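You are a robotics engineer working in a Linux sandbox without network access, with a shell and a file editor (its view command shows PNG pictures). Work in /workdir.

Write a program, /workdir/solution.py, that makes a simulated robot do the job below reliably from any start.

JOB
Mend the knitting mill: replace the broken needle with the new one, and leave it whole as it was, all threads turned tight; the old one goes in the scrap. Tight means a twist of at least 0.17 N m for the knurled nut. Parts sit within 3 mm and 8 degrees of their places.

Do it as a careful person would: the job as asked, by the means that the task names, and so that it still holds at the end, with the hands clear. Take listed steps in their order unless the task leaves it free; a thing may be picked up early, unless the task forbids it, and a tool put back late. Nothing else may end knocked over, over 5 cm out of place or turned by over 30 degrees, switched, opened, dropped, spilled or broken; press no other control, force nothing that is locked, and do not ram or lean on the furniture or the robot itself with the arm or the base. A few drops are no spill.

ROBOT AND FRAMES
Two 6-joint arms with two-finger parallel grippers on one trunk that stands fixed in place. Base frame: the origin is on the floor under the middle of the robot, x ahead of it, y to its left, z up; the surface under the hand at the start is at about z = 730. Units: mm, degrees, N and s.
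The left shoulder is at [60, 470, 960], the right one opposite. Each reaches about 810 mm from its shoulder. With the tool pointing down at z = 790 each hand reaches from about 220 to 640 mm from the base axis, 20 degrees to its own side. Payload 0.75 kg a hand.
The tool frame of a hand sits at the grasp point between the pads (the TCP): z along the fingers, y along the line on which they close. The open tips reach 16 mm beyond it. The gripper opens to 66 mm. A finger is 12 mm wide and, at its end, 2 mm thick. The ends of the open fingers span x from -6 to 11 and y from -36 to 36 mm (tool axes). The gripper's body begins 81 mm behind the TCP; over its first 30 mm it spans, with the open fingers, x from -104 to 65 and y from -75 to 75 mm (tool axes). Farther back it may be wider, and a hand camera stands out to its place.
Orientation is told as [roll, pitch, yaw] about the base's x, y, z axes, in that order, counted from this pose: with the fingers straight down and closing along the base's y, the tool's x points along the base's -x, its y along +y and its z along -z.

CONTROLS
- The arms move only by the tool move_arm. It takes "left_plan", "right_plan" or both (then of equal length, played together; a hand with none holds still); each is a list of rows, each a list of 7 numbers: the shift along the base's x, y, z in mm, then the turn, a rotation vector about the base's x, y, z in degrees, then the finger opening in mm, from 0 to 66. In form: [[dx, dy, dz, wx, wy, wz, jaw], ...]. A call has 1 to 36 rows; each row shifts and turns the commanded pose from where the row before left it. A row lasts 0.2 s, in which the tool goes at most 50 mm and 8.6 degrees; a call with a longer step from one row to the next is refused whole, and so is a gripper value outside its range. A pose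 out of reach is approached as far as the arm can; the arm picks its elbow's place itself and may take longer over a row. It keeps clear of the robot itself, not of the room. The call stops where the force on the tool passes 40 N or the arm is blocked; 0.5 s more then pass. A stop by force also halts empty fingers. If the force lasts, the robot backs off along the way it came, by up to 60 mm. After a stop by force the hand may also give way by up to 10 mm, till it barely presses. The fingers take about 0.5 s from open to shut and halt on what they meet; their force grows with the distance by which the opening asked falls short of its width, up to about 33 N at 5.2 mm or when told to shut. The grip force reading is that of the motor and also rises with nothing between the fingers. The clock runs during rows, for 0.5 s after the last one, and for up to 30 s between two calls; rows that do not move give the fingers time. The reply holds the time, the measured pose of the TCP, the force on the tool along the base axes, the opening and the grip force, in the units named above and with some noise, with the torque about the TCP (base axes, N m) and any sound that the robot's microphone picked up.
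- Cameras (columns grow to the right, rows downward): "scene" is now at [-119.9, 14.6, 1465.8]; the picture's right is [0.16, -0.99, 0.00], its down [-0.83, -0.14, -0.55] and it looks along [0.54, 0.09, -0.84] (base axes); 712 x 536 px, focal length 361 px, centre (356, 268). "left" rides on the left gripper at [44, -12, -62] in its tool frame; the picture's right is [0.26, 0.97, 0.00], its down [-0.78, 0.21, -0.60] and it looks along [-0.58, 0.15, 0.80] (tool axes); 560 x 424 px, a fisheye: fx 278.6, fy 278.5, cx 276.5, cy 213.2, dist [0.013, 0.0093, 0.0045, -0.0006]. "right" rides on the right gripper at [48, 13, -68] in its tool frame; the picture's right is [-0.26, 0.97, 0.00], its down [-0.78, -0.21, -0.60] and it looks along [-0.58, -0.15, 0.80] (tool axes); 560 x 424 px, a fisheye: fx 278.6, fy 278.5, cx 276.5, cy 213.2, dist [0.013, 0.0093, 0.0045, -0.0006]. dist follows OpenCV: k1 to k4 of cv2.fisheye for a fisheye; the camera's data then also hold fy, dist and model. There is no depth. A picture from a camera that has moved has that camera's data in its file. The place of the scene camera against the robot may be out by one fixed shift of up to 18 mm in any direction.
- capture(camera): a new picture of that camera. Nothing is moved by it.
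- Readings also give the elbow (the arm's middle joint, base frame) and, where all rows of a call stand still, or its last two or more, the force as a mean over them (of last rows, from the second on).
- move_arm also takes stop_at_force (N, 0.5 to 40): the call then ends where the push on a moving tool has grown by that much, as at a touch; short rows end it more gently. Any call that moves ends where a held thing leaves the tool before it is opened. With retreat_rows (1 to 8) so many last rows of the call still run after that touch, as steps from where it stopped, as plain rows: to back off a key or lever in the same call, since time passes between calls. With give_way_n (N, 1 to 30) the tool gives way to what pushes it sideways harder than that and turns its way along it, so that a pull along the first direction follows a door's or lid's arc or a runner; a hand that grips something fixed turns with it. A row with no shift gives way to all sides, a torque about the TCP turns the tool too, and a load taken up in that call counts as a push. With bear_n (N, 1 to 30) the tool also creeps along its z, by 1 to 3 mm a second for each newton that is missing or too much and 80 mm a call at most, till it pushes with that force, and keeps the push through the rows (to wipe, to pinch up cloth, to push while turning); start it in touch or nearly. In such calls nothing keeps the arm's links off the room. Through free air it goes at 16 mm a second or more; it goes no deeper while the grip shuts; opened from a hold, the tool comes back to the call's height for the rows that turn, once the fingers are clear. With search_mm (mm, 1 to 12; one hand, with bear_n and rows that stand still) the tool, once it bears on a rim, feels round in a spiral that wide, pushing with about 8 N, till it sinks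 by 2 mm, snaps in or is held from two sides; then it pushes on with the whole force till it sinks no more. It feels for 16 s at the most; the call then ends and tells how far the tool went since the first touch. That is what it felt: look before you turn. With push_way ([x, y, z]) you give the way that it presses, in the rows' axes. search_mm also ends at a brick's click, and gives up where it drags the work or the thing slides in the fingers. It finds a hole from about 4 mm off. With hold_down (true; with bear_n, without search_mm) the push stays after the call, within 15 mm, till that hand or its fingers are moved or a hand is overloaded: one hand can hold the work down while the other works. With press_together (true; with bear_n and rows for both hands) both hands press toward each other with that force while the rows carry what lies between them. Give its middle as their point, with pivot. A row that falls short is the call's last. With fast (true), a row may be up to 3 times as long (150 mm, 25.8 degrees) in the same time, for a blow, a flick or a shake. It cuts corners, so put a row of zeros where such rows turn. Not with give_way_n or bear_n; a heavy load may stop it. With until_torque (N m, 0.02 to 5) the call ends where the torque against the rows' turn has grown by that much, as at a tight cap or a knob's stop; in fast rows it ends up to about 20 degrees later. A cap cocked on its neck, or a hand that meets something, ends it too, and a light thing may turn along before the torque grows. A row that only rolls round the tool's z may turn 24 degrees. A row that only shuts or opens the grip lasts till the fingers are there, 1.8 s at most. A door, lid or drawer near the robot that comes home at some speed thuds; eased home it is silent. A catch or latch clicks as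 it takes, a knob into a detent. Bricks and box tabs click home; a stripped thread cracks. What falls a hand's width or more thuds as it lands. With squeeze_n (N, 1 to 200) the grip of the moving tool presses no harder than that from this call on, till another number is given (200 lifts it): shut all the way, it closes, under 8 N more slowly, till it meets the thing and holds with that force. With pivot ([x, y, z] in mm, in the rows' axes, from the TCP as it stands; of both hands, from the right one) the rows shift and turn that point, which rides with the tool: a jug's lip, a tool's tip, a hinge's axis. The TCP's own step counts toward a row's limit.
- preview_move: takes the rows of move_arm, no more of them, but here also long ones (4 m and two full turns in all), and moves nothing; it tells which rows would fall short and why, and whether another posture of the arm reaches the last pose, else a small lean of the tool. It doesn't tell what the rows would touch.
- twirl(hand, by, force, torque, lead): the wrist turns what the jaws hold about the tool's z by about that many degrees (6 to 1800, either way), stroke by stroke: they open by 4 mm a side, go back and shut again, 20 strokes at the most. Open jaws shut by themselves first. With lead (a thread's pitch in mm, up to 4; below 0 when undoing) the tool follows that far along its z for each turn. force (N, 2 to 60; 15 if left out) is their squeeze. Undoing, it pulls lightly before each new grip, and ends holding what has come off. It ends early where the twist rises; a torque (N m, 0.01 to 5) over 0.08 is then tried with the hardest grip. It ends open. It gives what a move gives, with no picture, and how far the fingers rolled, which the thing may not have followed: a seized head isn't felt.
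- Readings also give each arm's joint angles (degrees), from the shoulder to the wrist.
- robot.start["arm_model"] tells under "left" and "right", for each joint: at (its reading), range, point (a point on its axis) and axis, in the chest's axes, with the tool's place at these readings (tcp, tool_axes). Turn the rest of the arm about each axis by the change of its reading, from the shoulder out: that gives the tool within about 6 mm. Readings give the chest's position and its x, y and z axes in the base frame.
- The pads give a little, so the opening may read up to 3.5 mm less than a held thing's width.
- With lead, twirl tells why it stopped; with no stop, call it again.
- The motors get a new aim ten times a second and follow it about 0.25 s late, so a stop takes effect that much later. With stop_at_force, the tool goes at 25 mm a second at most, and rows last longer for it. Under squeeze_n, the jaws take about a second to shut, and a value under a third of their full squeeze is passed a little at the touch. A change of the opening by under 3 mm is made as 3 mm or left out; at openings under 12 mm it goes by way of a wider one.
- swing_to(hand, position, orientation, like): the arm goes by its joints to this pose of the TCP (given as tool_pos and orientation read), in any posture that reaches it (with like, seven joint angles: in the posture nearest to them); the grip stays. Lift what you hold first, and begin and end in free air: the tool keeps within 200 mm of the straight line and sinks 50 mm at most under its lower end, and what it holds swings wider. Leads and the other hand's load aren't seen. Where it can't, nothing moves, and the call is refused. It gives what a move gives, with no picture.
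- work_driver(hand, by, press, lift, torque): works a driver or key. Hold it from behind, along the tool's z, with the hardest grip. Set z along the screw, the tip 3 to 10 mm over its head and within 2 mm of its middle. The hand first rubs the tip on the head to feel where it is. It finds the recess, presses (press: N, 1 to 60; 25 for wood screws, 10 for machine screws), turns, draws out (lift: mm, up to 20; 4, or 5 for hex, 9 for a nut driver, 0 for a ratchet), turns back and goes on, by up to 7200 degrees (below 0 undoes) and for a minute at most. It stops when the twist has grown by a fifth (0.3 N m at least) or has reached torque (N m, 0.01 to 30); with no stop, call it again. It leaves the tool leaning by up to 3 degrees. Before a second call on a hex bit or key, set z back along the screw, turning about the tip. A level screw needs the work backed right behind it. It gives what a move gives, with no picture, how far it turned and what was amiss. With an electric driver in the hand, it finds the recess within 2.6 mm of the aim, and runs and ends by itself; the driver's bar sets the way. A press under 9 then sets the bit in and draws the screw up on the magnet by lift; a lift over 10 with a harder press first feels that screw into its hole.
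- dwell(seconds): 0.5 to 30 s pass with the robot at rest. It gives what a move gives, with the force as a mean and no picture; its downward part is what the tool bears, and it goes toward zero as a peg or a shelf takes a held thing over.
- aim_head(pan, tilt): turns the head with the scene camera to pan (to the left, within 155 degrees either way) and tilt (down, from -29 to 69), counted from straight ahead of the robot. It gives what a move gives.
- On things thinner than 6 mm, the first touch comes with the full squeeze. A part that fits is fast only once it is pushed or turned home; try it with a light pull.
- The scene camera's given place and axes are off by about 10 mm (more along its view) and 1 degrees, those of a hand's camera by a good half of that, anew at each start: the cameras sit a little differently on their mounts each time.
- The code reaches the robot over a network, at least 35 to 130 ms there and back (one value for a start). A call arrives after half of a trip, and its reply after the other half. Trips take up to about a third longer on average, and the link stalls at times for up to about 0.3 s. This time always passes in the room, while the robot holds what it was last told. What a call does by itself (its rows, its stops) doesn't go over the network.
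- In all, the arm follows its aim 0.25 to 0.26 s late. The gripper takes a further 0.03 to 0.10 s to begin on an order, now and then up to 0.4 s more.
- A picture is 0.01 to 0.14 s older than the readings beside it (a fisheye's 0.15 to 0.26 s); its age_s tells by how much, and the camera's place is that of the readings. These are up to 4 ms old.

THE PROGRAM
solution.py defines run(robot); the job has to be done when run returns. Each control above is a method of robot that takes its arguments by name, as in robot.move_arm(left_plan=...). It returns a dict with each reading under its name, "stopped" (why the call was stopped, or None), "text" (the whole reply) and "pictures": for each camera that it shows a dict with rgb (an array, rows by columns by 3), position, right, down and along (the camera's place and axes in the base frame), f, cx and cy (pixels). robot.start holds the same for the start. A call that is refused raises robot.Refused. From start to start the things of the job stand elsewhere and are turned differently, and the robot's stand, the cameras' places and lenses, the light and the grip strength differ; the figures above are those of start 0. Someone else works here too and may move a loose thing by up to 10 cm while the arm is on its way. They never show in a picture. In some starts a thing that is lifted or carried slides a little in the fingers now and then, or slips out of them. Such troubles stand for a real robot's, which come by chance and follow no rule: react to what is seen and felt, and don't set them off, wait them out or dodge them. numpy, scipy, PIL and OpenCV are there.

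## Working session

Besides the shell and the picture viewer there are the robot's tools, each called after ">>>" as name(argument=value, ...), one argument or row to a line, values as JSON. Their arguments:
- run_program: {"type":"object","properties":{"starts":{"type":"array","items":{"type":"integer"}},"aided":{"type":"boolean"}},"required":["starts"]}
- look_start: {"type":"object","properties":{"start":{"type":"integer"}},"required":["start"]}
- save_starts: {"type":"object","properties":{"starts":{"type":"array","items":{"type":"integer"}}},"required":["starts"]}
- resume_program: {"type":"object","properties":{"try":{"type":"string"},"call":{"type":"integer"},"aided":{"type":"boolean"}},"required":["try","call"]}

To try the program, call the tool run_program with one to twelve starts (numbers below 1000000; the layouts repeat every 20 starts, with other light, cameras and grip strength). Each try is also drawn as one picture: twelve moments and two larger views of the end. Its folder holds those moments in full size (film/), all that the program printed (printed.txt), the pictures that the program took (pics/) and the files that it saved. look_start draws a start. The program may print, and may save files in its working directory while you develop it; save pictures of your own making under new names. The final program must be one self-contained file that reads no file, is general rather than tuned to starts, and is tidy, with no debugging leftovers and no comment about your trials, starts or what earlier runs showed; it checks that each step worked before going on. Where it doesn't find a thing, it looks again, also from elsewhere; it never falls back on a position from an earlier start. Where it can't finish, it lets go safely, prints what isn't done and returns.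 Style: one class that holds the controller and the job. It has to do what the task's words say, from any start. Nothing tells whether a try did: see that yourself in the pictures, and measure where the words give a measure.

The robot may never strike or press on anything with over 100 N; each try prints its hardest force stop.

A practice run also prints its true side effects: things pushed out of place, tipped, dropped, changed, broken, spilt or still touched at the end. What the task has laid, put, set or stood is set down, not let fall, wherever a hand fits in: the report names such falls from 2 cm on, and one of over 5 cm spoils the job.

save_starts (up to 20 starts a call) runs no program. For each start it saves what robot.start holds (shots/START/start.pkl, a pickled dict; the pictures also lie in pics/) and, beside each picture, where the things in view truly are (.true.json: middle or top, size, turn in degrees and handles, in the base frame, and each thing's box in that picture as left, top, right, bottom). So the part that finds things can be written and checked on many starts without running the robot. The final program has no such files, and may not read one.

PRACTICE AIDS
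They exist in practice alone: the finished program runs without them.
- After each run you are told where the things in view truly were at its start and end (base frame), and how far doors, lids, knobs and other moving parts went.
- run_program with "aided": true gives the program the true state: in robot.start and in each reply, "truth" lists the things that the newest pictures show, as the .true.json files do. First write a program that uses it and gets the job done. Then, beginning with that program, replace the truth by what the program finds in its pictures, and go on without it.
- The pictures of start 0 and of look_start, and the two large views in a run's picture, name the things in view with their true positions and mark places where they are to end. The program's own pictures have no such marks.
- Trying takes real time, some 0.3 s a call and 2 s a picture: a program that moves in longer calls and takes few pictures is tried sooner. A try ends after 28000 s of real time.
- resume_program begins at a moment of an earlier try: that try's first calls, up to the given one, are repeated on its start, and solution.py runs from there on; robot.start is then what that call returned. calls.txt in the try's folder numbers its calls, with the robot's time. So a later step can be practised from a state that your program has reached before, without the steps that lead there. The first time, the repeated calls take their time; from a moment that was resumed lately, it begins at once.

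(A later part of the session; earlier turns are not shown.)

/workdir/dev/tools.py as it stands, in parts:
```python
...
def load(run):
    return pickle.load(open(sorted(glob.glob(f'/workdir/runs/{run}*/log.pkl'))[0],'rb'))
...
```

```bash
cd /workdir && grep -A22 "DROP do_up" runs/035_start202/notes.txt | grep -v "scene\|mark" | cut -c1-190; echo; grep -A30 "DROP do_up" runs/035_start219/notes.txt | grep -v "scene\|mark" | cut -c1-190; echo;  grep -B3 -A8 "DROP fit_needle" runs/035_start212/notes.txt | grep -v "scene\|mark" | cut -c1-190; echo; grep "spot\|TROUBLE" runs/035_start201/notes.txt | grep -v False | cut -c1-150; grep "spot\|TROUBLE" runs/035_start209/notes.txt | grep -v False | cut -c1-150 | head -12
```

```text
414 1523 DROP do_up_nut right nut mid [ 398. -194.  878.]
415 1525   ! move_arm ['t: 749.1', 'heard: thud']
416 1526 TROUBLE Trouble('the right arm was stopped on its way') ['do_up_nut', 'enter', 'travel']
420 1535 pic 67 right mill True 0.72 0.59 [-1.   1.8  0.9  0.  -0.1  0.2]
420 1535 pic 67 right right nut False 0.08 0.12 [ 0. -0. -0. -0.  0.  0.]
422 1539 pic 68 right spot right nut True [534. -35. 742. -36.  85.  36.]
424 1545 pic 69 right spot right nut True [544. -25. 730.  -0.  -0.  -3.]
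424 1547 grip right right nut [ -1.  -2.  25.  16. -27.  59.] [ 40.  60.  56.  14.  36. -26.]
426 1553 pic 70 right right nut True 0.67 0.62 [ 0.2  0.1  0.8  0.1 -0.  -0.2]
432 1559   reach grip False 3 [-1.1 -0.1 -0.2] [-0.6 -1.2 -2.4 -0.1  0.2 -0. ]
434 1562   draw -0.0 [-1.2 -1.4  0.8 -0.4  0.4 -0.1] [13.8, 12.2, -3.2] 21.4
435 1564   draw -2.0 [ 0.6  1.3 11.5  0.3 -0.1  0.1] [12.6, 12.3, -8.4] 21.4
438 1573 pic 71 right right nut True 0.62 0.38 [ 0.4  0.8  0.7  0.7 -0.4  0. ]
439 1574 sink right nut (-2, 0) [ 1.   0.5  6.8 -0.1 -0.1  0.4]
440 1576   sink 0.0 [ 0.9  0.2  1.4  0.  -0.1  0.1] [-6.8, -4.2, 8.3]
441 1577   sink 0.0 [ 1.4  0.2  1.3  0.1 -0.2  0. ] [-5.8, -4.3, 9.6]
445 1582 pic 72 right right nut True 0.7 0.56 [-0.2  1.5  0.7  0.  -0.  -0. ]

301 1100 DROP do_up_nut left nut lift [400. 501. 761.]
303 1103 TROUBLE Trouble("the left nut isn't between the fingers") ['do_up_nut', 'fetch', 'pick_up', 'lift2', 'check_grip']
307 1115 pic 58 left spot left nut True [448. 491. 742. -16.  89.  16.]
309 1120 pic 59 left spot left nut True [448. 490. 742. -16.  89.  16.]
309 1123 grip left left nut [-11.   0.  20.  -0. -90.  -0.] [  4.  33. 107.   0.  40. -16.]
311 1128 pic 60 left left nut True 0.81 0.63 [ 0.2 -0.1 -0.3  0.1  0.   0. ]
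315 1135   draw -0.0 [-0.  -0.4  5.5 -0.1  0.1  0.1] [11.4, 0.8, -8.0] 21.1
316 1137   draw -0.0 [-0.7  0.5 10.9  0.2  0.2 -0.3] [8.8, 1.0, -8.5] 21.1
317 1140 hand_over left nut right [ 391.  -27. 1000.  -92.   99.   40.]
318 1147 grip right left nut [ -2.  -3.  -9. -90. 156.   0.] [ 42.  15.  94.  52.  38. -17.]
320 1155 pic 61 right left nut True 0.76 0.59 [ 0.6 -1.7 -2.2 -0.1 -0.4 -0.2]
326 1178 hand_over left nut left [ 437.  -22. 1000.  -63.  -81.  -75.]
327 1190 grip left left nut [  0.   0.  24.   0.  -0. 120.] [ -36.   34.   93. -117.   62.   27.]
329 1199 pic 62 left left nut False 0.0 0.0 [ 0. -0. -0. -0. -0.  0.]
329 1199 TROUBLE Trouble("the left nut isn't where it was") ['do_up_nut', 'fetch', 'hand_over', 'hand_over', 'grip', 'grip', 'close_in', 'look']
332 1215 hand_over left nut left [ 362.   38. 1000.  -56.   89.   91.]
333 1224 grip left left nut [ 0.  0. 24.  0. -0.  0.] [ -35.   21.  118. -120.   67.  -64.]

284 1155   draw -0.0 [-0.3 -0.6  6.1 -0.1  0.1 -0.4] [-1.2, -2.3, -7.9] 7.0
285 1156   draw -0.0 [-0.4 -0.6 18.3 -0.2  0.1 -0. ] [-2.4, -1.4, -8.3] 7.0
286 1157   draw -0.0 [-0.2 -0.6 29.5 -0.2  0.1 -0.1] [-0.8, -0.7, -8.2] 7.0
288 1168 DROP fit_needle new needle end [266.  70. 824.]
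290 1173 TROUBLE Trouble('the right arm was stopped on its way') ['fit_needle', 'seat', 'enter', 'travel']
291 1174 RECOVER TROUBLE Trouble("the right hand can't reach") ['recover', 'get_clear', 'line', 'line']
292 1175 RECOVER TROUBLE Trouble("the right hand can't reach") ['recover', 'get_clear', 'line', 'line']
293 1176 RECOVER TROUBLE Trouble("the right hand can't reach") ['recover', 'get_clear', 'line', 'line']
294 1177 RECOVER TROUBLE Trouble("the right hand can't reach") ['recover', 'get_clear', 'line', 'line']
295 1179 RECOVER TROUBLE Trouble("the right hand can't reach") ['recover', 'get_clear', 'line', 'line']

  7   19 pic 2 scene spot mill True [333.  52. 730.  -0.  -0. -17.]
  7   21 pic 2 scene spot tray True [474. 297. 730.   0.   0. 111.]
  7   22 pic 2 scene spot stand True [ 472. -198.  730.   -0.    0.   62.]
164  701 TROUBLE Trouble('the right arm was stopped on its way') ['undo_nut', 'park', 'travel']
185  760 pic 38 right spot right nut True [454.  23. 742.  82.  60. -82.]
193  786 pic 41 right spot right nut True [454.  18. 750.  11. 180.  -0.]
216  846 RECOVER TROUBLE Trouble("the right nut isn't to be found") ['recover', 'locate']
222  860 pic 54 right spot right nut True [452.  15. 750.  -8. 180.   0.]
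225  870 pic 55 left spot right nut True [453.  20. 742.  36.  85. -36.]
265  982 TROUBLE Trouble('the left arm was stopped on its way') ['scrap_needle', 'travel']
416 1523 TROUBLE Trouble('there is no room on the table for the right nut') ['do_up_nut', 'fetch', 'park', 'parking']
423 1550 pic 87 left spot right nut True [197.  25. 742.  83.  59. -83.]
433 1572 pic 92 left spot right nut True [453.   5. 742. -80.  62.  80.]
440 1590 pic 95 right spot right nut True [450.  15. 750. -14. 179.   0.]
454 1630 pic 100 right spot right nut True [ 460.   24.  742.  104.   38. -104.]
472 1671 RECOVER TROUBLE Trouble("the right nut isn't to be found") ['recover', 'locate']
498 1733 pic 118 right spot right nut True [452.  17. 750.   9. 180.  -0.]
506 1753 pic 121 right spot right nut True [453.  19. 750.  -2. 180.   0.]
524 1791 RECOVER TROUBLE Trouble("the right nut isn't to be found") ['recover', 'locate']
533 1811 pic 132 left spot right nut True [ 465.   14.  742. -125.    5.  125.]
552 1856 pic 140 right spot right nut True [457.  23. 742.  93.  50. -93.]
557 1869 pic 142 left spot right nut True [ 366.  130.  742.  124.    8. -124.]
575 1909 pic 149 left spot right nut True [177. 222. 742.  -1.  90.   1.]
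580 1922 RECOVER TROUBLE Trouble("the right nut isn't to be found") ['recover', 'locate']
595 1953 pic 158 left spot right nut True [452.   6. 742. -78.  63.  78.]
602 1971 pic 161 right spot right nut True [451.  15. 750. -12. 180.   0.]
616 2009 pic 166 right spot right nut True [453.  18. 750.  -9. 180.   0.]
631 2042 pic 172 left spot right nut True [360. 149. 742.  -2.  90.   2.]
636 2053 RECOVER TROUBLE Trouble("the right nut isn't to be found") ['recover', 'locate']
662 2114 pic 185 right spot right nut True [452.  18. 750.   9. 180.  -0.]
670 2134 pic 188 right spot right nut True [453.  19. 750. -14. 179.   0.]
688 2171 RECOVER TROUBLE Trouble("the right nut isn't to be found") ['recover', 'locate']
697 2190 pic 199 left spot right nut True [ 465.   16.  742. -127.    0.  127.]
716 2233 pic 207 right spot right nut True [451.  17. 750.   7. 180.  -0.]
737 2279 pic 215 left spot right nut True [177. 222. 742.  -0.  90.   0.]
742 2290 RECOVER TROUBLE Trouble("the right nut isn't to be found") ['recover', 'locate']
757 2319 pic 224 left spot right nut True [452.   6. 742. -79.  62.  79.]
764 2335 pic 227 right spot right nut True [453.  23. 742.  80.  62. -80.]
778 2371 pic 232 right spot right nut True [ 460.   23.  742.  105.   37. -105.]
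796 2409 RECOVER TROUBLE Trouble("the right nut isn't to be found") ['recover', 'locate']
  9   16 pic 2 scene spot mill True [382. -13. 730.   0.  -0.  14.]
  9   17 pic 2 scene spot tray True [461. 218. 730.   0.  -0.  89.]
  9   19 pic 2 scene spot stand True [ 469. -224.  730.    0.   -0.  103.]
119  557 TROUBLE Trouble('the left arm was stopped on its way') ['undo_nut', 'park', 'travel']
125  575 pic 23 left spot left nut True [ 543.  205.  742. -115.   22.  115.]
127  580 pic 24 left spot left nut True [ 542.  204.  742. -120.   15.  120.]
283 1046 TROUBLE Trouble('the right arm was stopped on its way') ['fit_ring', 'seat', 'enter', 'travel']
318 1155 TROUBLE Trouble('there is no room on the table for the left nut') ['do_up_nut', 'fetch', 'park', 'parking']
328 1187 pic 60 left spot left nut True [ 542.  204.  742. -116.   20.  116.]
330 1194 pic 61 left spot left nut True [ 542.  205.  742. -117.   20.  117.]
330 1201 TROUBLE Trouble('there is no room on the table for the left nut') ['do_up_nut', 'fetch', 'park', 'parking']
336 1226 pic 64 left spot left nut True [ 542.  205.  742. -118.   19.  118.]
```

```bash
cd /workdir && awk '$1>=445' runs/035_start202/notes.txt | grep -v "scene\|mark" | cut -c1-190 | head -14; echo; awk '$1>=380' runs/035_start209/notes.txt | grep -v "scene\|mark" | cut -c1-220 | head -24; python - <<'E'
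import pickle
st=pickle.load(open('/workdir/shots/0/start.pkl','rb'))
am=st['arm_model']['left']
print({k:(v if not isinstance(v,(list,dict)) else None) for k,v in am.items()})
for j in (am['joints'] if 'joints' in am else []): print(j['range'])
E
```

```text
445 1582 pic 72 right right nut True 0.7 0.56 [-0.2  1.5  0.7  0.  -0.  -0. ]
445 1582 grip right right nut [ 0.  0. 24.  0. -0.  0.] [41. 46. 79. -0. 55.  6.]
447 1588 pic 73 right right nut False 0.36 0.35 [-0.  0. -0.  0.  0. -0.]
447 1588 TROUBLE Trouble("the right nut isn't where it was") ['do_up_nut', 'fetch', 'pick_up', 'grip', 'grip', 'close_in', 'look']
451 1599 pic 75 right spot right nut True [ 439. -152.  742.  -69.   70.   69.]
453 1603 pic 76 right spot right nut True [ 438. -151.  742.  -67.   71.   67.]
453 1606 grip right right nut [-11.   0.   7.  -0. -90.  -0.] [ 41.  46.  80.   0.  54. -46.]
455 1612 pic 77 right right nut True 0.47 0.5 [-0.8 -0.3 -0.  -0.8 -0.1 -0. ]
459 1617   draw -0.0 [-2.6 -1.6  4.  -0.6  0.6 -0. ] [7.7, 6.2, -8.4] 21.1
460 1619   draw -0.0 [-0.8  0.1  8.7 -0.1  0.  -0. ] [14.6, 13.1, -8.2] 21.1
461 1621 hand_over right nut left [ 352.  -30. 1000.   72.  105.   -2.]
462 1628 grip left right nut [  -0.   -4.   -9. -127.  127.    0.] [-69.  18.  92.  53.  33.  54.]
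464 1637 pic 78 left right nut True 0.71 0.53 [ 1.4 -1.3 -0.3  0.1  0.2 -0.1]
470 1654 hand_over right nut right [ 409.  -72. 1000.   21. -115.  106.]

380 1387   draw -0.0 [-0.4  0.1  3.1 -0.1  0.3  0.1] [6.7, -6.4, -10.1] 21.2
381 1389   draw -0.0 [-0.7  1.1  4.7  0.4  0.6  0.2] [6.5, -3.7, -9.7] 21.2
382 1391   draw -2.0 [ 1.9 -2.1 13.3  0.2 -0.4 -0.4] [7.9, -6.1, -8.4] 21.2
385 1398 pic 84 left left nut True 0.51 0.31 [-2.3  0.9 -0.7 -0.8 -1.3 -0.3]
386 1401 sink left nut (-2, 0) [ 0.8 -1.2 -8.5  0.5  0.2 -0.5]
387 1402   sink 0.0 [ 0.1 -0.8 -2.8  0.2 -0.1 -0.1] [-10.8, 4.8, 6.6]
388 1404   sink 0.0 [-0.6 -1.4 -1.2  0.2 -0.3 -0.1] [-12.3, 5.0, 10.3]
389 1406   sink 0.0 [-0.7 -1.6 -1.1  0.2 -0.3 -0.1] [0.5, -2.0, 8.9]
393 1412 pic 85 left left nut False 0.45 0.37 [-0.  0.  0.  0. -0.  0.]
393 1412 TROUBLE Trouble("the left nut isn't where it was") ['do_up_nut', 'fetch', 'park', 'look']
399 1425 pic 87 left spot left nut True [539. 390. 730.  -0.  -0.   2.]
401 1430 pic 88 left spot left nut True [ 550.  397.  742.  113.   26. -113.]
401 1433 grip left left nut [ -11.    0.   13. -127.    0.  127.] [ -9.  43.  85.   0.  52. -35.]
403 1438 pic 89 left left nut True 0.66 0.7 [ 0.5  0.3  0.1 -0.5 -0.1  0.1]
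410 1447   draw -0.0 [-0.3 -1.1  6.2  0.1  0.  -0.1] [12.8, -2.3, -7.1] 21.2
411 1448   draw -0.0 [ 0.  -1.1 10.7  0.   0.1 -0.2] [12.4, -3.2, -7.8] 21.2
412 1451 hand_over left nut right [ 428.   23. 1000. -106.   97.   49.]
413 1457 grip right left nut [  -0.   -4.   -9. -127.  127.    0.] [41. 37. 57. 43. 65. 24.]
415 1464 pic 90 right left nut True 0.69 0.62 [-1.2  0.2 -0.4  0.  -0.  -0.1]
420 1474   reach grip False 3 [-0.6  2.2 -0.1] [-1.2 -0.3 -1.8 -0.1  0.1  0.3]
424 1487 hand_over left nut left [ 430.  -57. 1000.  -69.   73.   81.]
425 1491 grip left left nut [ 0.  0. 24.  0. -0.  0.] [ -42.   34.   92. -123.   52.  -52.]
427 1505 pic 91 left left nut False 0.0 0.0 [-0. -0. -0.  0.  0. -0.]
427 1505 TROUBLE Trouble("the left nut isn't where it was") ['do_up_nut', 'fetch', 'hand_over', 'hand_over', 'grip', 'grip', 'close_in', 'look']
{'at': None, 'range': None, 'point': None, 'axis': None, 'slides': None, 'tcp': None, 'tool_axes': None}
```

```bash
cd /workdir && wc -l src/*.py && cat src/a_geo.py src/b_parts.py
```

```text
  246 src/a_geo.py
  170 src/b_parts.py
  167 src/c_vis.py
  246 src/d_core.py
  136 src/e_move.py
  408 src/f_skill.py
  289 src/g_job.py
 1662 total
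"""Mend the knitting mill: strip it down to the needles, swap the broken one and build it up again.

Lengths are in mm and angles in degrees. A pose is a 4 x 4 matrix. The shapes of the parts are fitted to the
edges in the pictures, and a Kalman filter turns these fits into the true poses of the arms and the parts.
"""
from itertools import product
from types import SimpleNamespace as Record

import cv2
import numpy as np
from scipy import ndimage
from scipy.spatial import ConvexHull
from scipy.spatial.transform import Rotation

HANDS = ("left", "right")
TABLE_Z = 730.0
UP = np.array([0.0, 0.0, 1.0])


# Poses

def turn(axis, angle):
    """Pose that turns about the x, y or z axis."""
    i = "xyz".index(axis)
    j, k = (i + 1) % 3, (i + 2) % 3
    T = np.eye(4)
    T[j, j] = T[k, k] = np.cos(np.radians(angle))
    T[k, j] = np.sin(np.radians(angle))
    T[j, k] = -T[k, j]
    return T


def pose(position, rotation=None):
    T = np.eye(4)
    T[:3, 3] = position
    if rotation is not None:
        T[:3, :3] = rotation
    return T


def flat(x, y, z, yaw=0.0):
    return pose((x, y, z)) @ turn("z", yaw)


def heading(T):
    return np.degrees(np.arctan2(T[1, 0], T[0, 0]))


def inv(T):
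    return pose(-T[:3, :3].T @ T[:3, 3], T[:3, :3].T)


def put(T, points):
    return np.asarray(points, float) @ T[:3, :3].T + T[:3, 3]


def twist(d):
    """Pose, or stack of poses, from shifts and rotation vectors."""
    d = np.asarray(d, float)
    T = np.tile(np.eye(4), (*d.shape[:-1], 1, 1))
    T[..., :3, 3] = d[..., :3]
    T[..., :3, :3] = Rotation.from_rotvec(d[..., 3:], degrees=True).as_matrix()
    return T


def untwist(T):
    return np.r_[T[:3, 3], Rotation.from_matrix(T[:3, :3]).as_rotvec(degrees=True)]


def gap(A, B):
    """Shift and turn, in the base's axes, that lead from pose A to pose B."""
    return untwist(pose(B[:3, 3] - A[:3, 3], B[:3, :3] @ A[:3, :3].T))


def moved(T, d):
    """Pose T shifted and turned by d in the base's axes."""
    return pose(T[:3, 3] + d[:3], twist(d)[:3, :3] @ T[:3, :3])


def raised(T, height):
    return pose((0, 0, height)) @ T


def norm(v):
    return np.linalg.norm(v, axis=-1)


def unit(v):
    return v / np.maximum(norm(v), 1e-9)[..., None]


# Arms: joints are waist, shoulder, elbow, forearm roll, wrist pitch and wrist roll

SHOULDER = {"left": np.array([60.0, 470.0, 960.0]), "right": np.array([60.0, -470.0, 960.0])}
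UPPER_ARM, FOREARM, WRIST, CRANK = 305.94, 300.0, 199.7, 11.31
JOINT_LOW = np.array([-170, -60, 24, -150, 8, -170])
JOINT_HIGH = np.array([170, 66, 150, 150, 122, 170])
STIFFNESS = np.array([0.75, 2.1, 1.8, 0.175, 0.65, 0.175])  # N m a degree
DOWN = turn("y", 180)


def partner(hand):
    return HANDS[hand == "left"]


def bearing(hand, point):
    return np.degrees(np.arctan2(*(point - SHOULDER[hand])[1::-1]))


def forward(hand, q):
    T = pose(SHOULDER[hand]) @ turn("z", q[0]) @ turn("y", q[1] + CRANK) @ pose((0, 0, UPPER_ARM))
    T = T @ turn("y", q[2] - CRANK) @ pose((0, 0, FOREARM))
    return T @ turn("z", q[3]) @ turn("y", q[4]) @ turn("z", q[5]) @ pose((0, 0, WRIST))


def inverse(hand, T):
    """Joint angles for a pose of the tool; the arm is stretched towards one that is too far."""
    w = T[:3, 3] - WRIST * T[:3, 2] - SHOULDER[hand]
    bend = np.arccos(np.clip((w @ w - UPPER_ARM ** 2 - FOREARM ** 2) / (2 * UPPER_ARM * FOREARM), -1, 1))
    lean = np.arctan2(norm(w[:2]), w[2]) - np.arctan2(FOREARM * np.sin(bend), UPPER_ARM + FOREARM * np.cos(bend))
    waist, lean, bend = np.degrees([np.arctan2(w[1], w[0]), lean, bend])
    R = inv(turn("z", waist) @ turn("y", lean + bend)) @ T
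    wrist = np.degrees([np.arctan2(R[1, 2], R[0, 2]), np.arccos(np.clip(R[2, 2], -1, 1)), np.arctan2(R[2, 1], -R[2, 0])])
    return np.r_[waist, lean - CRANK, bend + CRANK, wrist]


def lags(q):
    """How far weight and friction keep each joint behind its aim, when it turns backwards and when forwards."""
    load = np.sin(np.radians([q[1] + CRANK, q[1] + q[2]])).sum()
    return np.array([[-0.13, -0.6 - 1.28 * load, -0.68, -0.08, -0.2, -0.2], [0.13, 0.35 - 0.38 * load, 0.08, 0.08, 0.07, 0.2]])


def leeway(q):
    """Degrees to the nearest joint limit."""
    return min((q - JOINT_LOW).min(), (JOINT_HIGH - q).min())


def jacobian(hand, q, point):
    """Motion of a point of the tool, and turn of the tool, for one degree of each joint."""
    T = forward(hand, q) @ pose(point)
    return np.array([gap(T, forward(hand, q + d) @ pose(point)) for d in 0.01 * np.eye(6)]).T / 0.01


# Shapes: lists of convex solids and upright tubes

GREEN, PINK, PURPLE, TEAL, CREAM, WHITE, ORANGE, BLACK, WOOD, RED, STEEL, FINGER = range(12)


def hull(colour, corners, edges=None):
    """Convex solid; edges lists the corner pairs that show in pictures, all of them by default."""
    V = np.asarray(corners, float)
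    planes = ConvexHull(V).equations
    planes = planes[np.unique(planes.round(5), axis=0, return_index=True)[1]]
    if edges is None:
        on = np.abs(V @ planes[:, :3].T + planes[:, 3]) < 1e-3
        edges = [(i, j) for i in range(len(V)) for j in range(i) if (on[i] & on[j]).sum() >= 2]
    centre = (V.min(0) + V.max(0)) / 2
    return Record(colour=colour, planes=planes, corners=V, lines=V[np.array(edges, int).reshape(-1, 2)],
                  centre=centre, radius=norm(V - centre).max())


def prism(colour, outline, z0, z1, T=np.eye(4), edges=None):
    return hull(colour, put(T, [(x, y, z) for z in (z0, z1) for x, y in outline]), edges)


def box(colour, x0, x1, half_width, z0, z1, T=np.eye(4), edges=None):
    return prism(colour, [(x0, -half_width), (x1, -half_width), (x1, half_width), (x0, half_width)], z0, z1, T, edges)


def tube(colour, x, y, r0, r1, z0, z1, shows=True):
    a = np.linspace(0, 2 * np.pi, 97 if r1 > 30 else 33)
    rims = np.array([np.c_[x + r * np.cos(a), y + r * np.sin(a), 0 * a + z] for r in (r0, r1) if r for z in (z0, z1)])
    lines = np.stack([rims[:, :-1], rims[:, 1:]], 2).reshape(-1, 2, 3)
    return Record(colour=colour, planes=None, r0=r0, r1=r1, z0=z0, z1=z1, corners=lines[::2, 0],
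                  lines=lines if shows else lines[:0], centre=np.array([x, y, (z0 + z1) / 2]),
                  radius=np.hypot(r1, (z1 - z0) / 2))


def along(lines, counts):
    """Points spread over line segments, about so many on each, and their tangents."""
    ends = np.cumsum(counts)
    at = np.arange(0.5, ends[-1])
    i = np.searchsorted(ends, at)
    span = lines[i, 1] - lines[i, 0]
    return lines[i, 1] - span * ((ends[i] - at) / counts[i])[:, None], unit(span)


def skin(solids):
    """Points along the edges of the solids."""
    lines = np.concatenate([s.lines for s in solids])
    return np.concatenate([along(lines, norm(lines[:, 1] - lines[:, 0]) / 4)[0]] + [s.corners for s in solids])


def distance(solids, points, least):
    """About how far the nearest of the points is from the solids, if under least; below zero inside."""
    for s in solids:
        P = points[norm(points - s.centre) - s.radius < least]
        if not len(P):
            continue
        if s.planes is not None:
            least = min(least, (P @ s.planes[:, :3].T + s.planes[:, 3]).max(1).min())
        else:
            r = norm(P[:, :2] - s.centre[:2])
            least = min(least, np.max([r - s.r1, (s.r0 or -99) - r, s.z0 - P[:, 2], P[:, 2] - s.z1], 0).min())
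    return least


def strike(s, origin, rays):
    """Distance and normal where rays meet a solid."""
    with np.errstate(all="ignore"):
        if s.planes is not None:
            slope = rays @ s.planes[:, :3].T
            t = -(s.planes[:, :3] @ origin + s.planes[:, 3]) / slope
            entries = np.where(slope < 0, t, -np.inf)
            enter, leave = entries.max(1), np.where(slope > 0, t, np.inf).min(1)
            return np.where((0 < enter) & (enter < leave), enter, np.inf), s.planes[entries.argmax(1), :3]
        q = origin - s.centre * [1, 1, 0]
        a, b, c = norm(rays[:, :2]) ** 2, rays[:, :2] @ q[:2], q[:2] @ q[:2]
        t = np.c_[(-b - np.sqrt(b * b - a * (c - s.r1 ** 2))) / a, (-b + np.sqrt(b * b - a * (c - s.r0 ** 2))) / a,
                  (s.z0 - q[2]) / rays[:, 2], (s.z1 - q[2]) / rays[:, 2]]
        P = q + t[..., None] * rays[:, None]
        r, z = norm(P[..., :2]), P[..., 2]
        t = np.where((t > 0) & (r > s.r0 - 1e-4) & (r < s.r1 + 1e-4) & (z > s.z0 - 1e-4) & (z < s.z1 + 1e-4), t, np.inf)
        i, k = np.arange(len(rays)), t.argmin(1)
        normal = np.where((k < 2)[:, None], unit(P[i, k] * [1, 1, 0]), UP) * np.array([1, -1, -1, 1])[k, None]
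        return t[i, k], normal


def cast(scene, rays):
    """Depth, colour, normal and scene index of what the rays meet; a scene lists solids with their pose."""
    depth, colour = np.full(len(rays), np.inf), np.full(len(rays), GREEN)
    normal, owner = np.zeros((len(rays), 3)), np.full(len(rays), len(scene))
    for index, (solids, T) in enumerate(scene):
        origin, local = inv(T)[:3, 3], rays @ T[:3, :3]
        for s in solids:
            v = s.centre - origin
            beyond = v @ v - s.radius ** 2
            i = np.flatnonzero(local @ v > (np.sqrt(beyond) if beyond > 0 else -np.inf))
            if len(i):
                t, n = strike(s, origin, local[i])
                nearer = t < depth[i]
                i = i[nearer]
                depth[i], colour[i], normal[i], owner[i] = t[nearer], s.colour, n[nearer] @ T[:3, :3].T, index
    return depth, colour, normal, owner


def needle_shape(colour):
    """Origin at the foot of the shank, x towards the butt."""
    solids = [box(colour, -4, 4, 2.45, 0, 52.3), box(colour, -4, -0.9, 2.45, 52.3, 72), box(colour, 4, 12, 2.45, 29, 33.5)]
    return solids + ([box(colour, -0.9, 3.5, 2.45, 64, 72)] if colour == WHITE else [])


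def mill_shape(empty_slot=None):
    """Origin on the table under the middle of the ring, x towards the yarn guide."""
    cylinder = [63.4 * turn("z", a)[:2, 0] for a in range(15, 360, 30)]
    solids = [tube(PURPLE, 0, 0, 68, 78.4, 0, 84), plate(CREAM, cylinder, 10, 78), box(PURPLE, 87.2, 109, 10.8, 58, 84)]
    for side in (-1, 1):
        solids += [box(PURPLE, 75, 105.7, 12.7, 63.5, 84, turn("z", 90 * side)),
                   tube(STEEL, 0, 94 * side, 0, 3, 84, 99, False)]
    return solids + [hull(WHITE, put(slot_pose(k), s.corners)) for k in range(12) if k != empty_slot
                     for s in needle_shape(WHITE)]


def ring_shape():
    lugs = [box(PINK, 75, 106, 13, 0, 6, turn("z", a)) for a in (90, 270)]
    tabs = [box(PINK, 71.3, 76.8, 13.6, 6, 27.5, turn("z", a)) for a in (40, 220)]
    return [tube(PINK, 0, 0, 56.6, 80, 0, 6)] + lugs + tabs


def nut_shape():
    return [tube(BLACK, 0, 0, 0, 11.5, 11.5, 20), tube(BLACK, 0, 0, 0, 7.5, 0, 11.5)]


def guide_shape():
    return [box(TEAL, -7.6, 7.6, 7.6, 20.3, 62), box(TEAL, -6.1, 6.1, 6.1, 0, 20.3),
            box(TEAL, -34, -7.6, 5.7, 47.8, 55), tube(TEAL, -34, 0, 2.8, 7, 47.8, 55)]


def rounded(half_length, half_width, radius):
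    corner = [(half_length - radius + radius * np.cos(a), half_width - radius + radius * np.sin(a))
              for a in np.radians([0, 30, 60, 90])]
    return [(sx * x, sy * y) for sx, sy in ((1, 1), (-1, 1), (-1, -1), (1, -1)) for x, y in corner[::sx * sy]]


def plate(colour, outline, z0, z1):
    n = len(outline)
    return prism(colour, outline, z0, z1, edges=[(k + i, k + (i + 1) % n) for k in (0, n) for i in range(n)])


def stand_shape():
    return [plate(WOOD, rounded(40, 30, 8), 0, 7.5), box(WOOD, -11, 11, 9.5, 7.5, 28, edges=[])]


def tray_shape():
    outer, inner = rounded(63.4, 43.8, 11), rounded(60.4, 40.8, 8)
    walls = [prism(RED, [outer[i - 1], outer[i], inner[i], inner[i - 1]], 0, 27, edges=[(0, 1), (4, 5)])
             for i in range(len(outer))]
    return [prism(RED, inner, 0, 3, edges=[])] + walls


def finger_shape(opening):
    solids = []
    for side in (-1, 1):
        blade = [(8.4, 0, 16), (8.4, 1.84, 16), (-1.45, -0.08, 15.8), (-26.9, 7.06, -54), (18.4, 6.28, -38),
                 (18.9, 26, -38), (-23.9, 22, -54), (-0.95, 2.84, 14.8)]
        knuckle = [(x, y, z) for y in (6.5, 27.5) for x, z in
                   ((19.8, -38), (24.8, -43), (26.3, -50), (25.3, -56), (19.8, -60), (-27.2, -58), (-27.2, -53))]
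        root = [(x, y, z) for x in (-18, 20) for y in (7, 28) for z in (-95, -58)]
        for corners, edges in ((blade, [(0, 2), (2, 3), (1, 5), (0, 4)]), (knuckle, []), (root, [])):
            solids.append(hull(FINGER, (np.array(corners) + [0, opening / 2, 0]) * [1, side, 1], edges))
    return solids


def palm_shape():
    return [box(FINGER, -24, 30, 75, -122, -81), box(FINGER, -32, 36, 36, -215, -81),
            box(FINGER, -106, -24, 23, -136, -94), box(FINGER, 26, 66, 26, -92, -60)]


def slot_pose(k):
    return turn("z", 30 * k) @ pose((50, 0, 50))


def grasp(point, yaw, lean):
    """Pose of a tool that points down at a point, leaning back from the direction yaw."""
    return flat(*point, yaw) @ turn("y", -lean) @ DOWN


def cells_of(points):
    """Where points lie in a map of the table."""
    return tuple(np.digitize(points[..., k], GRID[k][1:-1]) for k in (0, 1))


def corners_of(shape):
    return np.concatenate([s.corners for s in shape])


def lying(shape, tilt, spin):
    """Pose in which a shape touches a level surface, its top tilted towards x, so that it falls flat round the origin."""
    T, corners = turn("y", tilt) @ turn("z", spin), corners_of(shape)
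    return pose((-corners[:, 2].max() / 2 * (tilt % 180 > 0), 0, -put(T, corners)[:, 2].min())) @ T


def pinch(point, yaw, lean):
    """Like grasp, but with the ends of the fingers at the point."""
    return grasp(point, yaw, lean) @ pose((-3.5, 0, -16))


def pinches(rests, heights, floor):
    """Grasps of a fallen part at these heights of its axis, with the ends of the fingers just over the table."""
    grasps = []
    for rest, z, yaw, lean in product(rests, heights, (0, 180), (-35, 0, 35)):
        G = pinch(put(rest, (0, 0, z)), yaw, lean)
        grasps.append(inv(rest) @ G @ pose((0, 0, (floor - put(G, FINGERS)[:, 2].min()) / G[2, 2])))
    return grasps


def side_grasps(heights):
    """Grasps that leave the top of a part to the other hand."""
    return [pinch((0, 0, z), yaw, lean) @ pose((0, 0, 5))
            for z, yaw, lean in product(heights, (0, 180), (90, -90, 135, -135))]


def make_things():
    """Each thing with its shape, its ways to rest on the table and the turn after which it looks the same.

    A part also has its grasps for fitting it, spare ones, pinches that take it off the table when it has fallen, its
    widths in these and the opening of the fingers for it, and the poses in which it may be let go, each with the rest that follows. Over its seat it has the height at which
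    it is clear of all else, that of the seat's mouth, and one at which it has surely found the mouth.
    """
    def thing(shape, rests=(np.eye(4),), period=360, tilts=(), spare=(), pinches=(), **part):
        lays = [(rest, rest) for rest in rests]
        lays += [(lying(shape, tilt, spin), rests[spin < 0]) for tilt in tilts for spin in (90, -90, 0, -180)]
        return Record(shape=shape, rests=rests, period=period, lays=lays, spare=spare, pinches=pinches,
                      parent=None, T=None, seats=[], last=None, **part)

    things = {"mill": thing(mill_shape()), "stand": thing(stand_shape(), period=180), "tray": thing(tray_shape(), period=180)}
    rests = [lying(guide_shape(), 90, spin) for spin in (90, -90, 0)]
    things["guide"] = thing(guide_shape(), rests, tilts=(62, 45), widths=[12, 15], opening=28, clear=20, mouth=20, inside=15,
                            grasps=[grasp((0, 0, 54), yaw, lean) for yaw in (0, 180) for lean in range(-16, 50, 8)],
                            spare=side_grasps([8, 27]), pinches=pinches(rests, [10, 40], 4))
    things["ring"] = thing(ring_shape(), period=180, widths=[5], opening=13, clear=38, mouth=15, inside=7,
                           grasps=[turn("z", tab) @ grasp((74, 0, 28), yaw, lean)
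                                   for tab in (220, 40) for yaw in (90, -90) for lean in range(0, 50, 8)])
    rests = [lying(nut_shape(), tilt, 0) for tilt in (0, 90, 180)]
    for name in NUTS:
        things[name] = thing(nut_shape(), rests, period=30, widths=[14.5, 22], opening=38, clear=9, mouth=9, inside=6.5,
                             grasps=[grasp((0, 0, 24), yaw, 0) for yaw in range(0, 360, 30)],
                             spare=[pinch((0, 0, 7), yaw, 180) for yaw in range(0, 360, 30)] + side_grasps([4, 16]),
                             pinches=pinches(rests[1:2], [3], 3) + [pinch((0, 0, 15), yaw, lean) @ pose((0, 0, 6))
                                                                    for yaw in range(0, 360, 30) for lean in (-30, 30)])
    for name, colour in (("old needle", ORANGE), ("new needle", WHITE)):
        shape = needle_shape(colour)
        rests = [lying(shape, 90, spin) for spin in (90, -90, 180)]
        grasps = [grasp((0, 0, 58), yaw, lean) for yaw in (0, 180) for lean in range(-16, 60, 8)]
        things[name] = thing(shape, rests, tilts=(90, 62, 45, 30), widths=[4.5, 7.5], opening=16, clear=28, mouth=28, inside=22,
                             grasps=grasps + [pinch((0, 0, 44), yaw, lean) for yaw in (90, -90) for lean in range(-24, 33, 8)],
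                             spare=side_grasps([9, 26]), pinches=pinches(rests, [14, 44], 1))
    return things


FINGERS = corners_of(finger_shape(0))
NUTS = ("left nut", "right nut")
HOME = {"ring": pose((0, 0, 84)), "left nut": pose((0, 94, 90)), "right nut": pose((0, -94, 90)),
        "guide": pose((98, 0, 64))}
IN_STAND = pose((0, 0, 8))
LEVELS = {GREEN: TABLE_Z, PINK: TABLE_Z + 90}
PLATFORM = [box(FINGER, -200, 185, 600, 760, 836)]
PITCH, THREAD, STROKE = 1.0, 6.0, 165
HOLDS = (8, 11, 14)  # N, with which a hand holds the mill down while the other one pulls
SNUG, FIRM, TIGHT = 0.17, 0.25, 0.36  # N m as read, which is up to 0.1 more than a nut gets
CELL = 5.0
GRID = [np.arange(190, 761, CELL), np.arange(-560, 561, CELL)]
FIT_NOISE = np.array([0.15, 0.15, 0.15, 0.1, 0.1, 0.1])
FAIR_FIT, GOOD_FIT, SURE_FIT = 0.38, 0.5, 0.65
```

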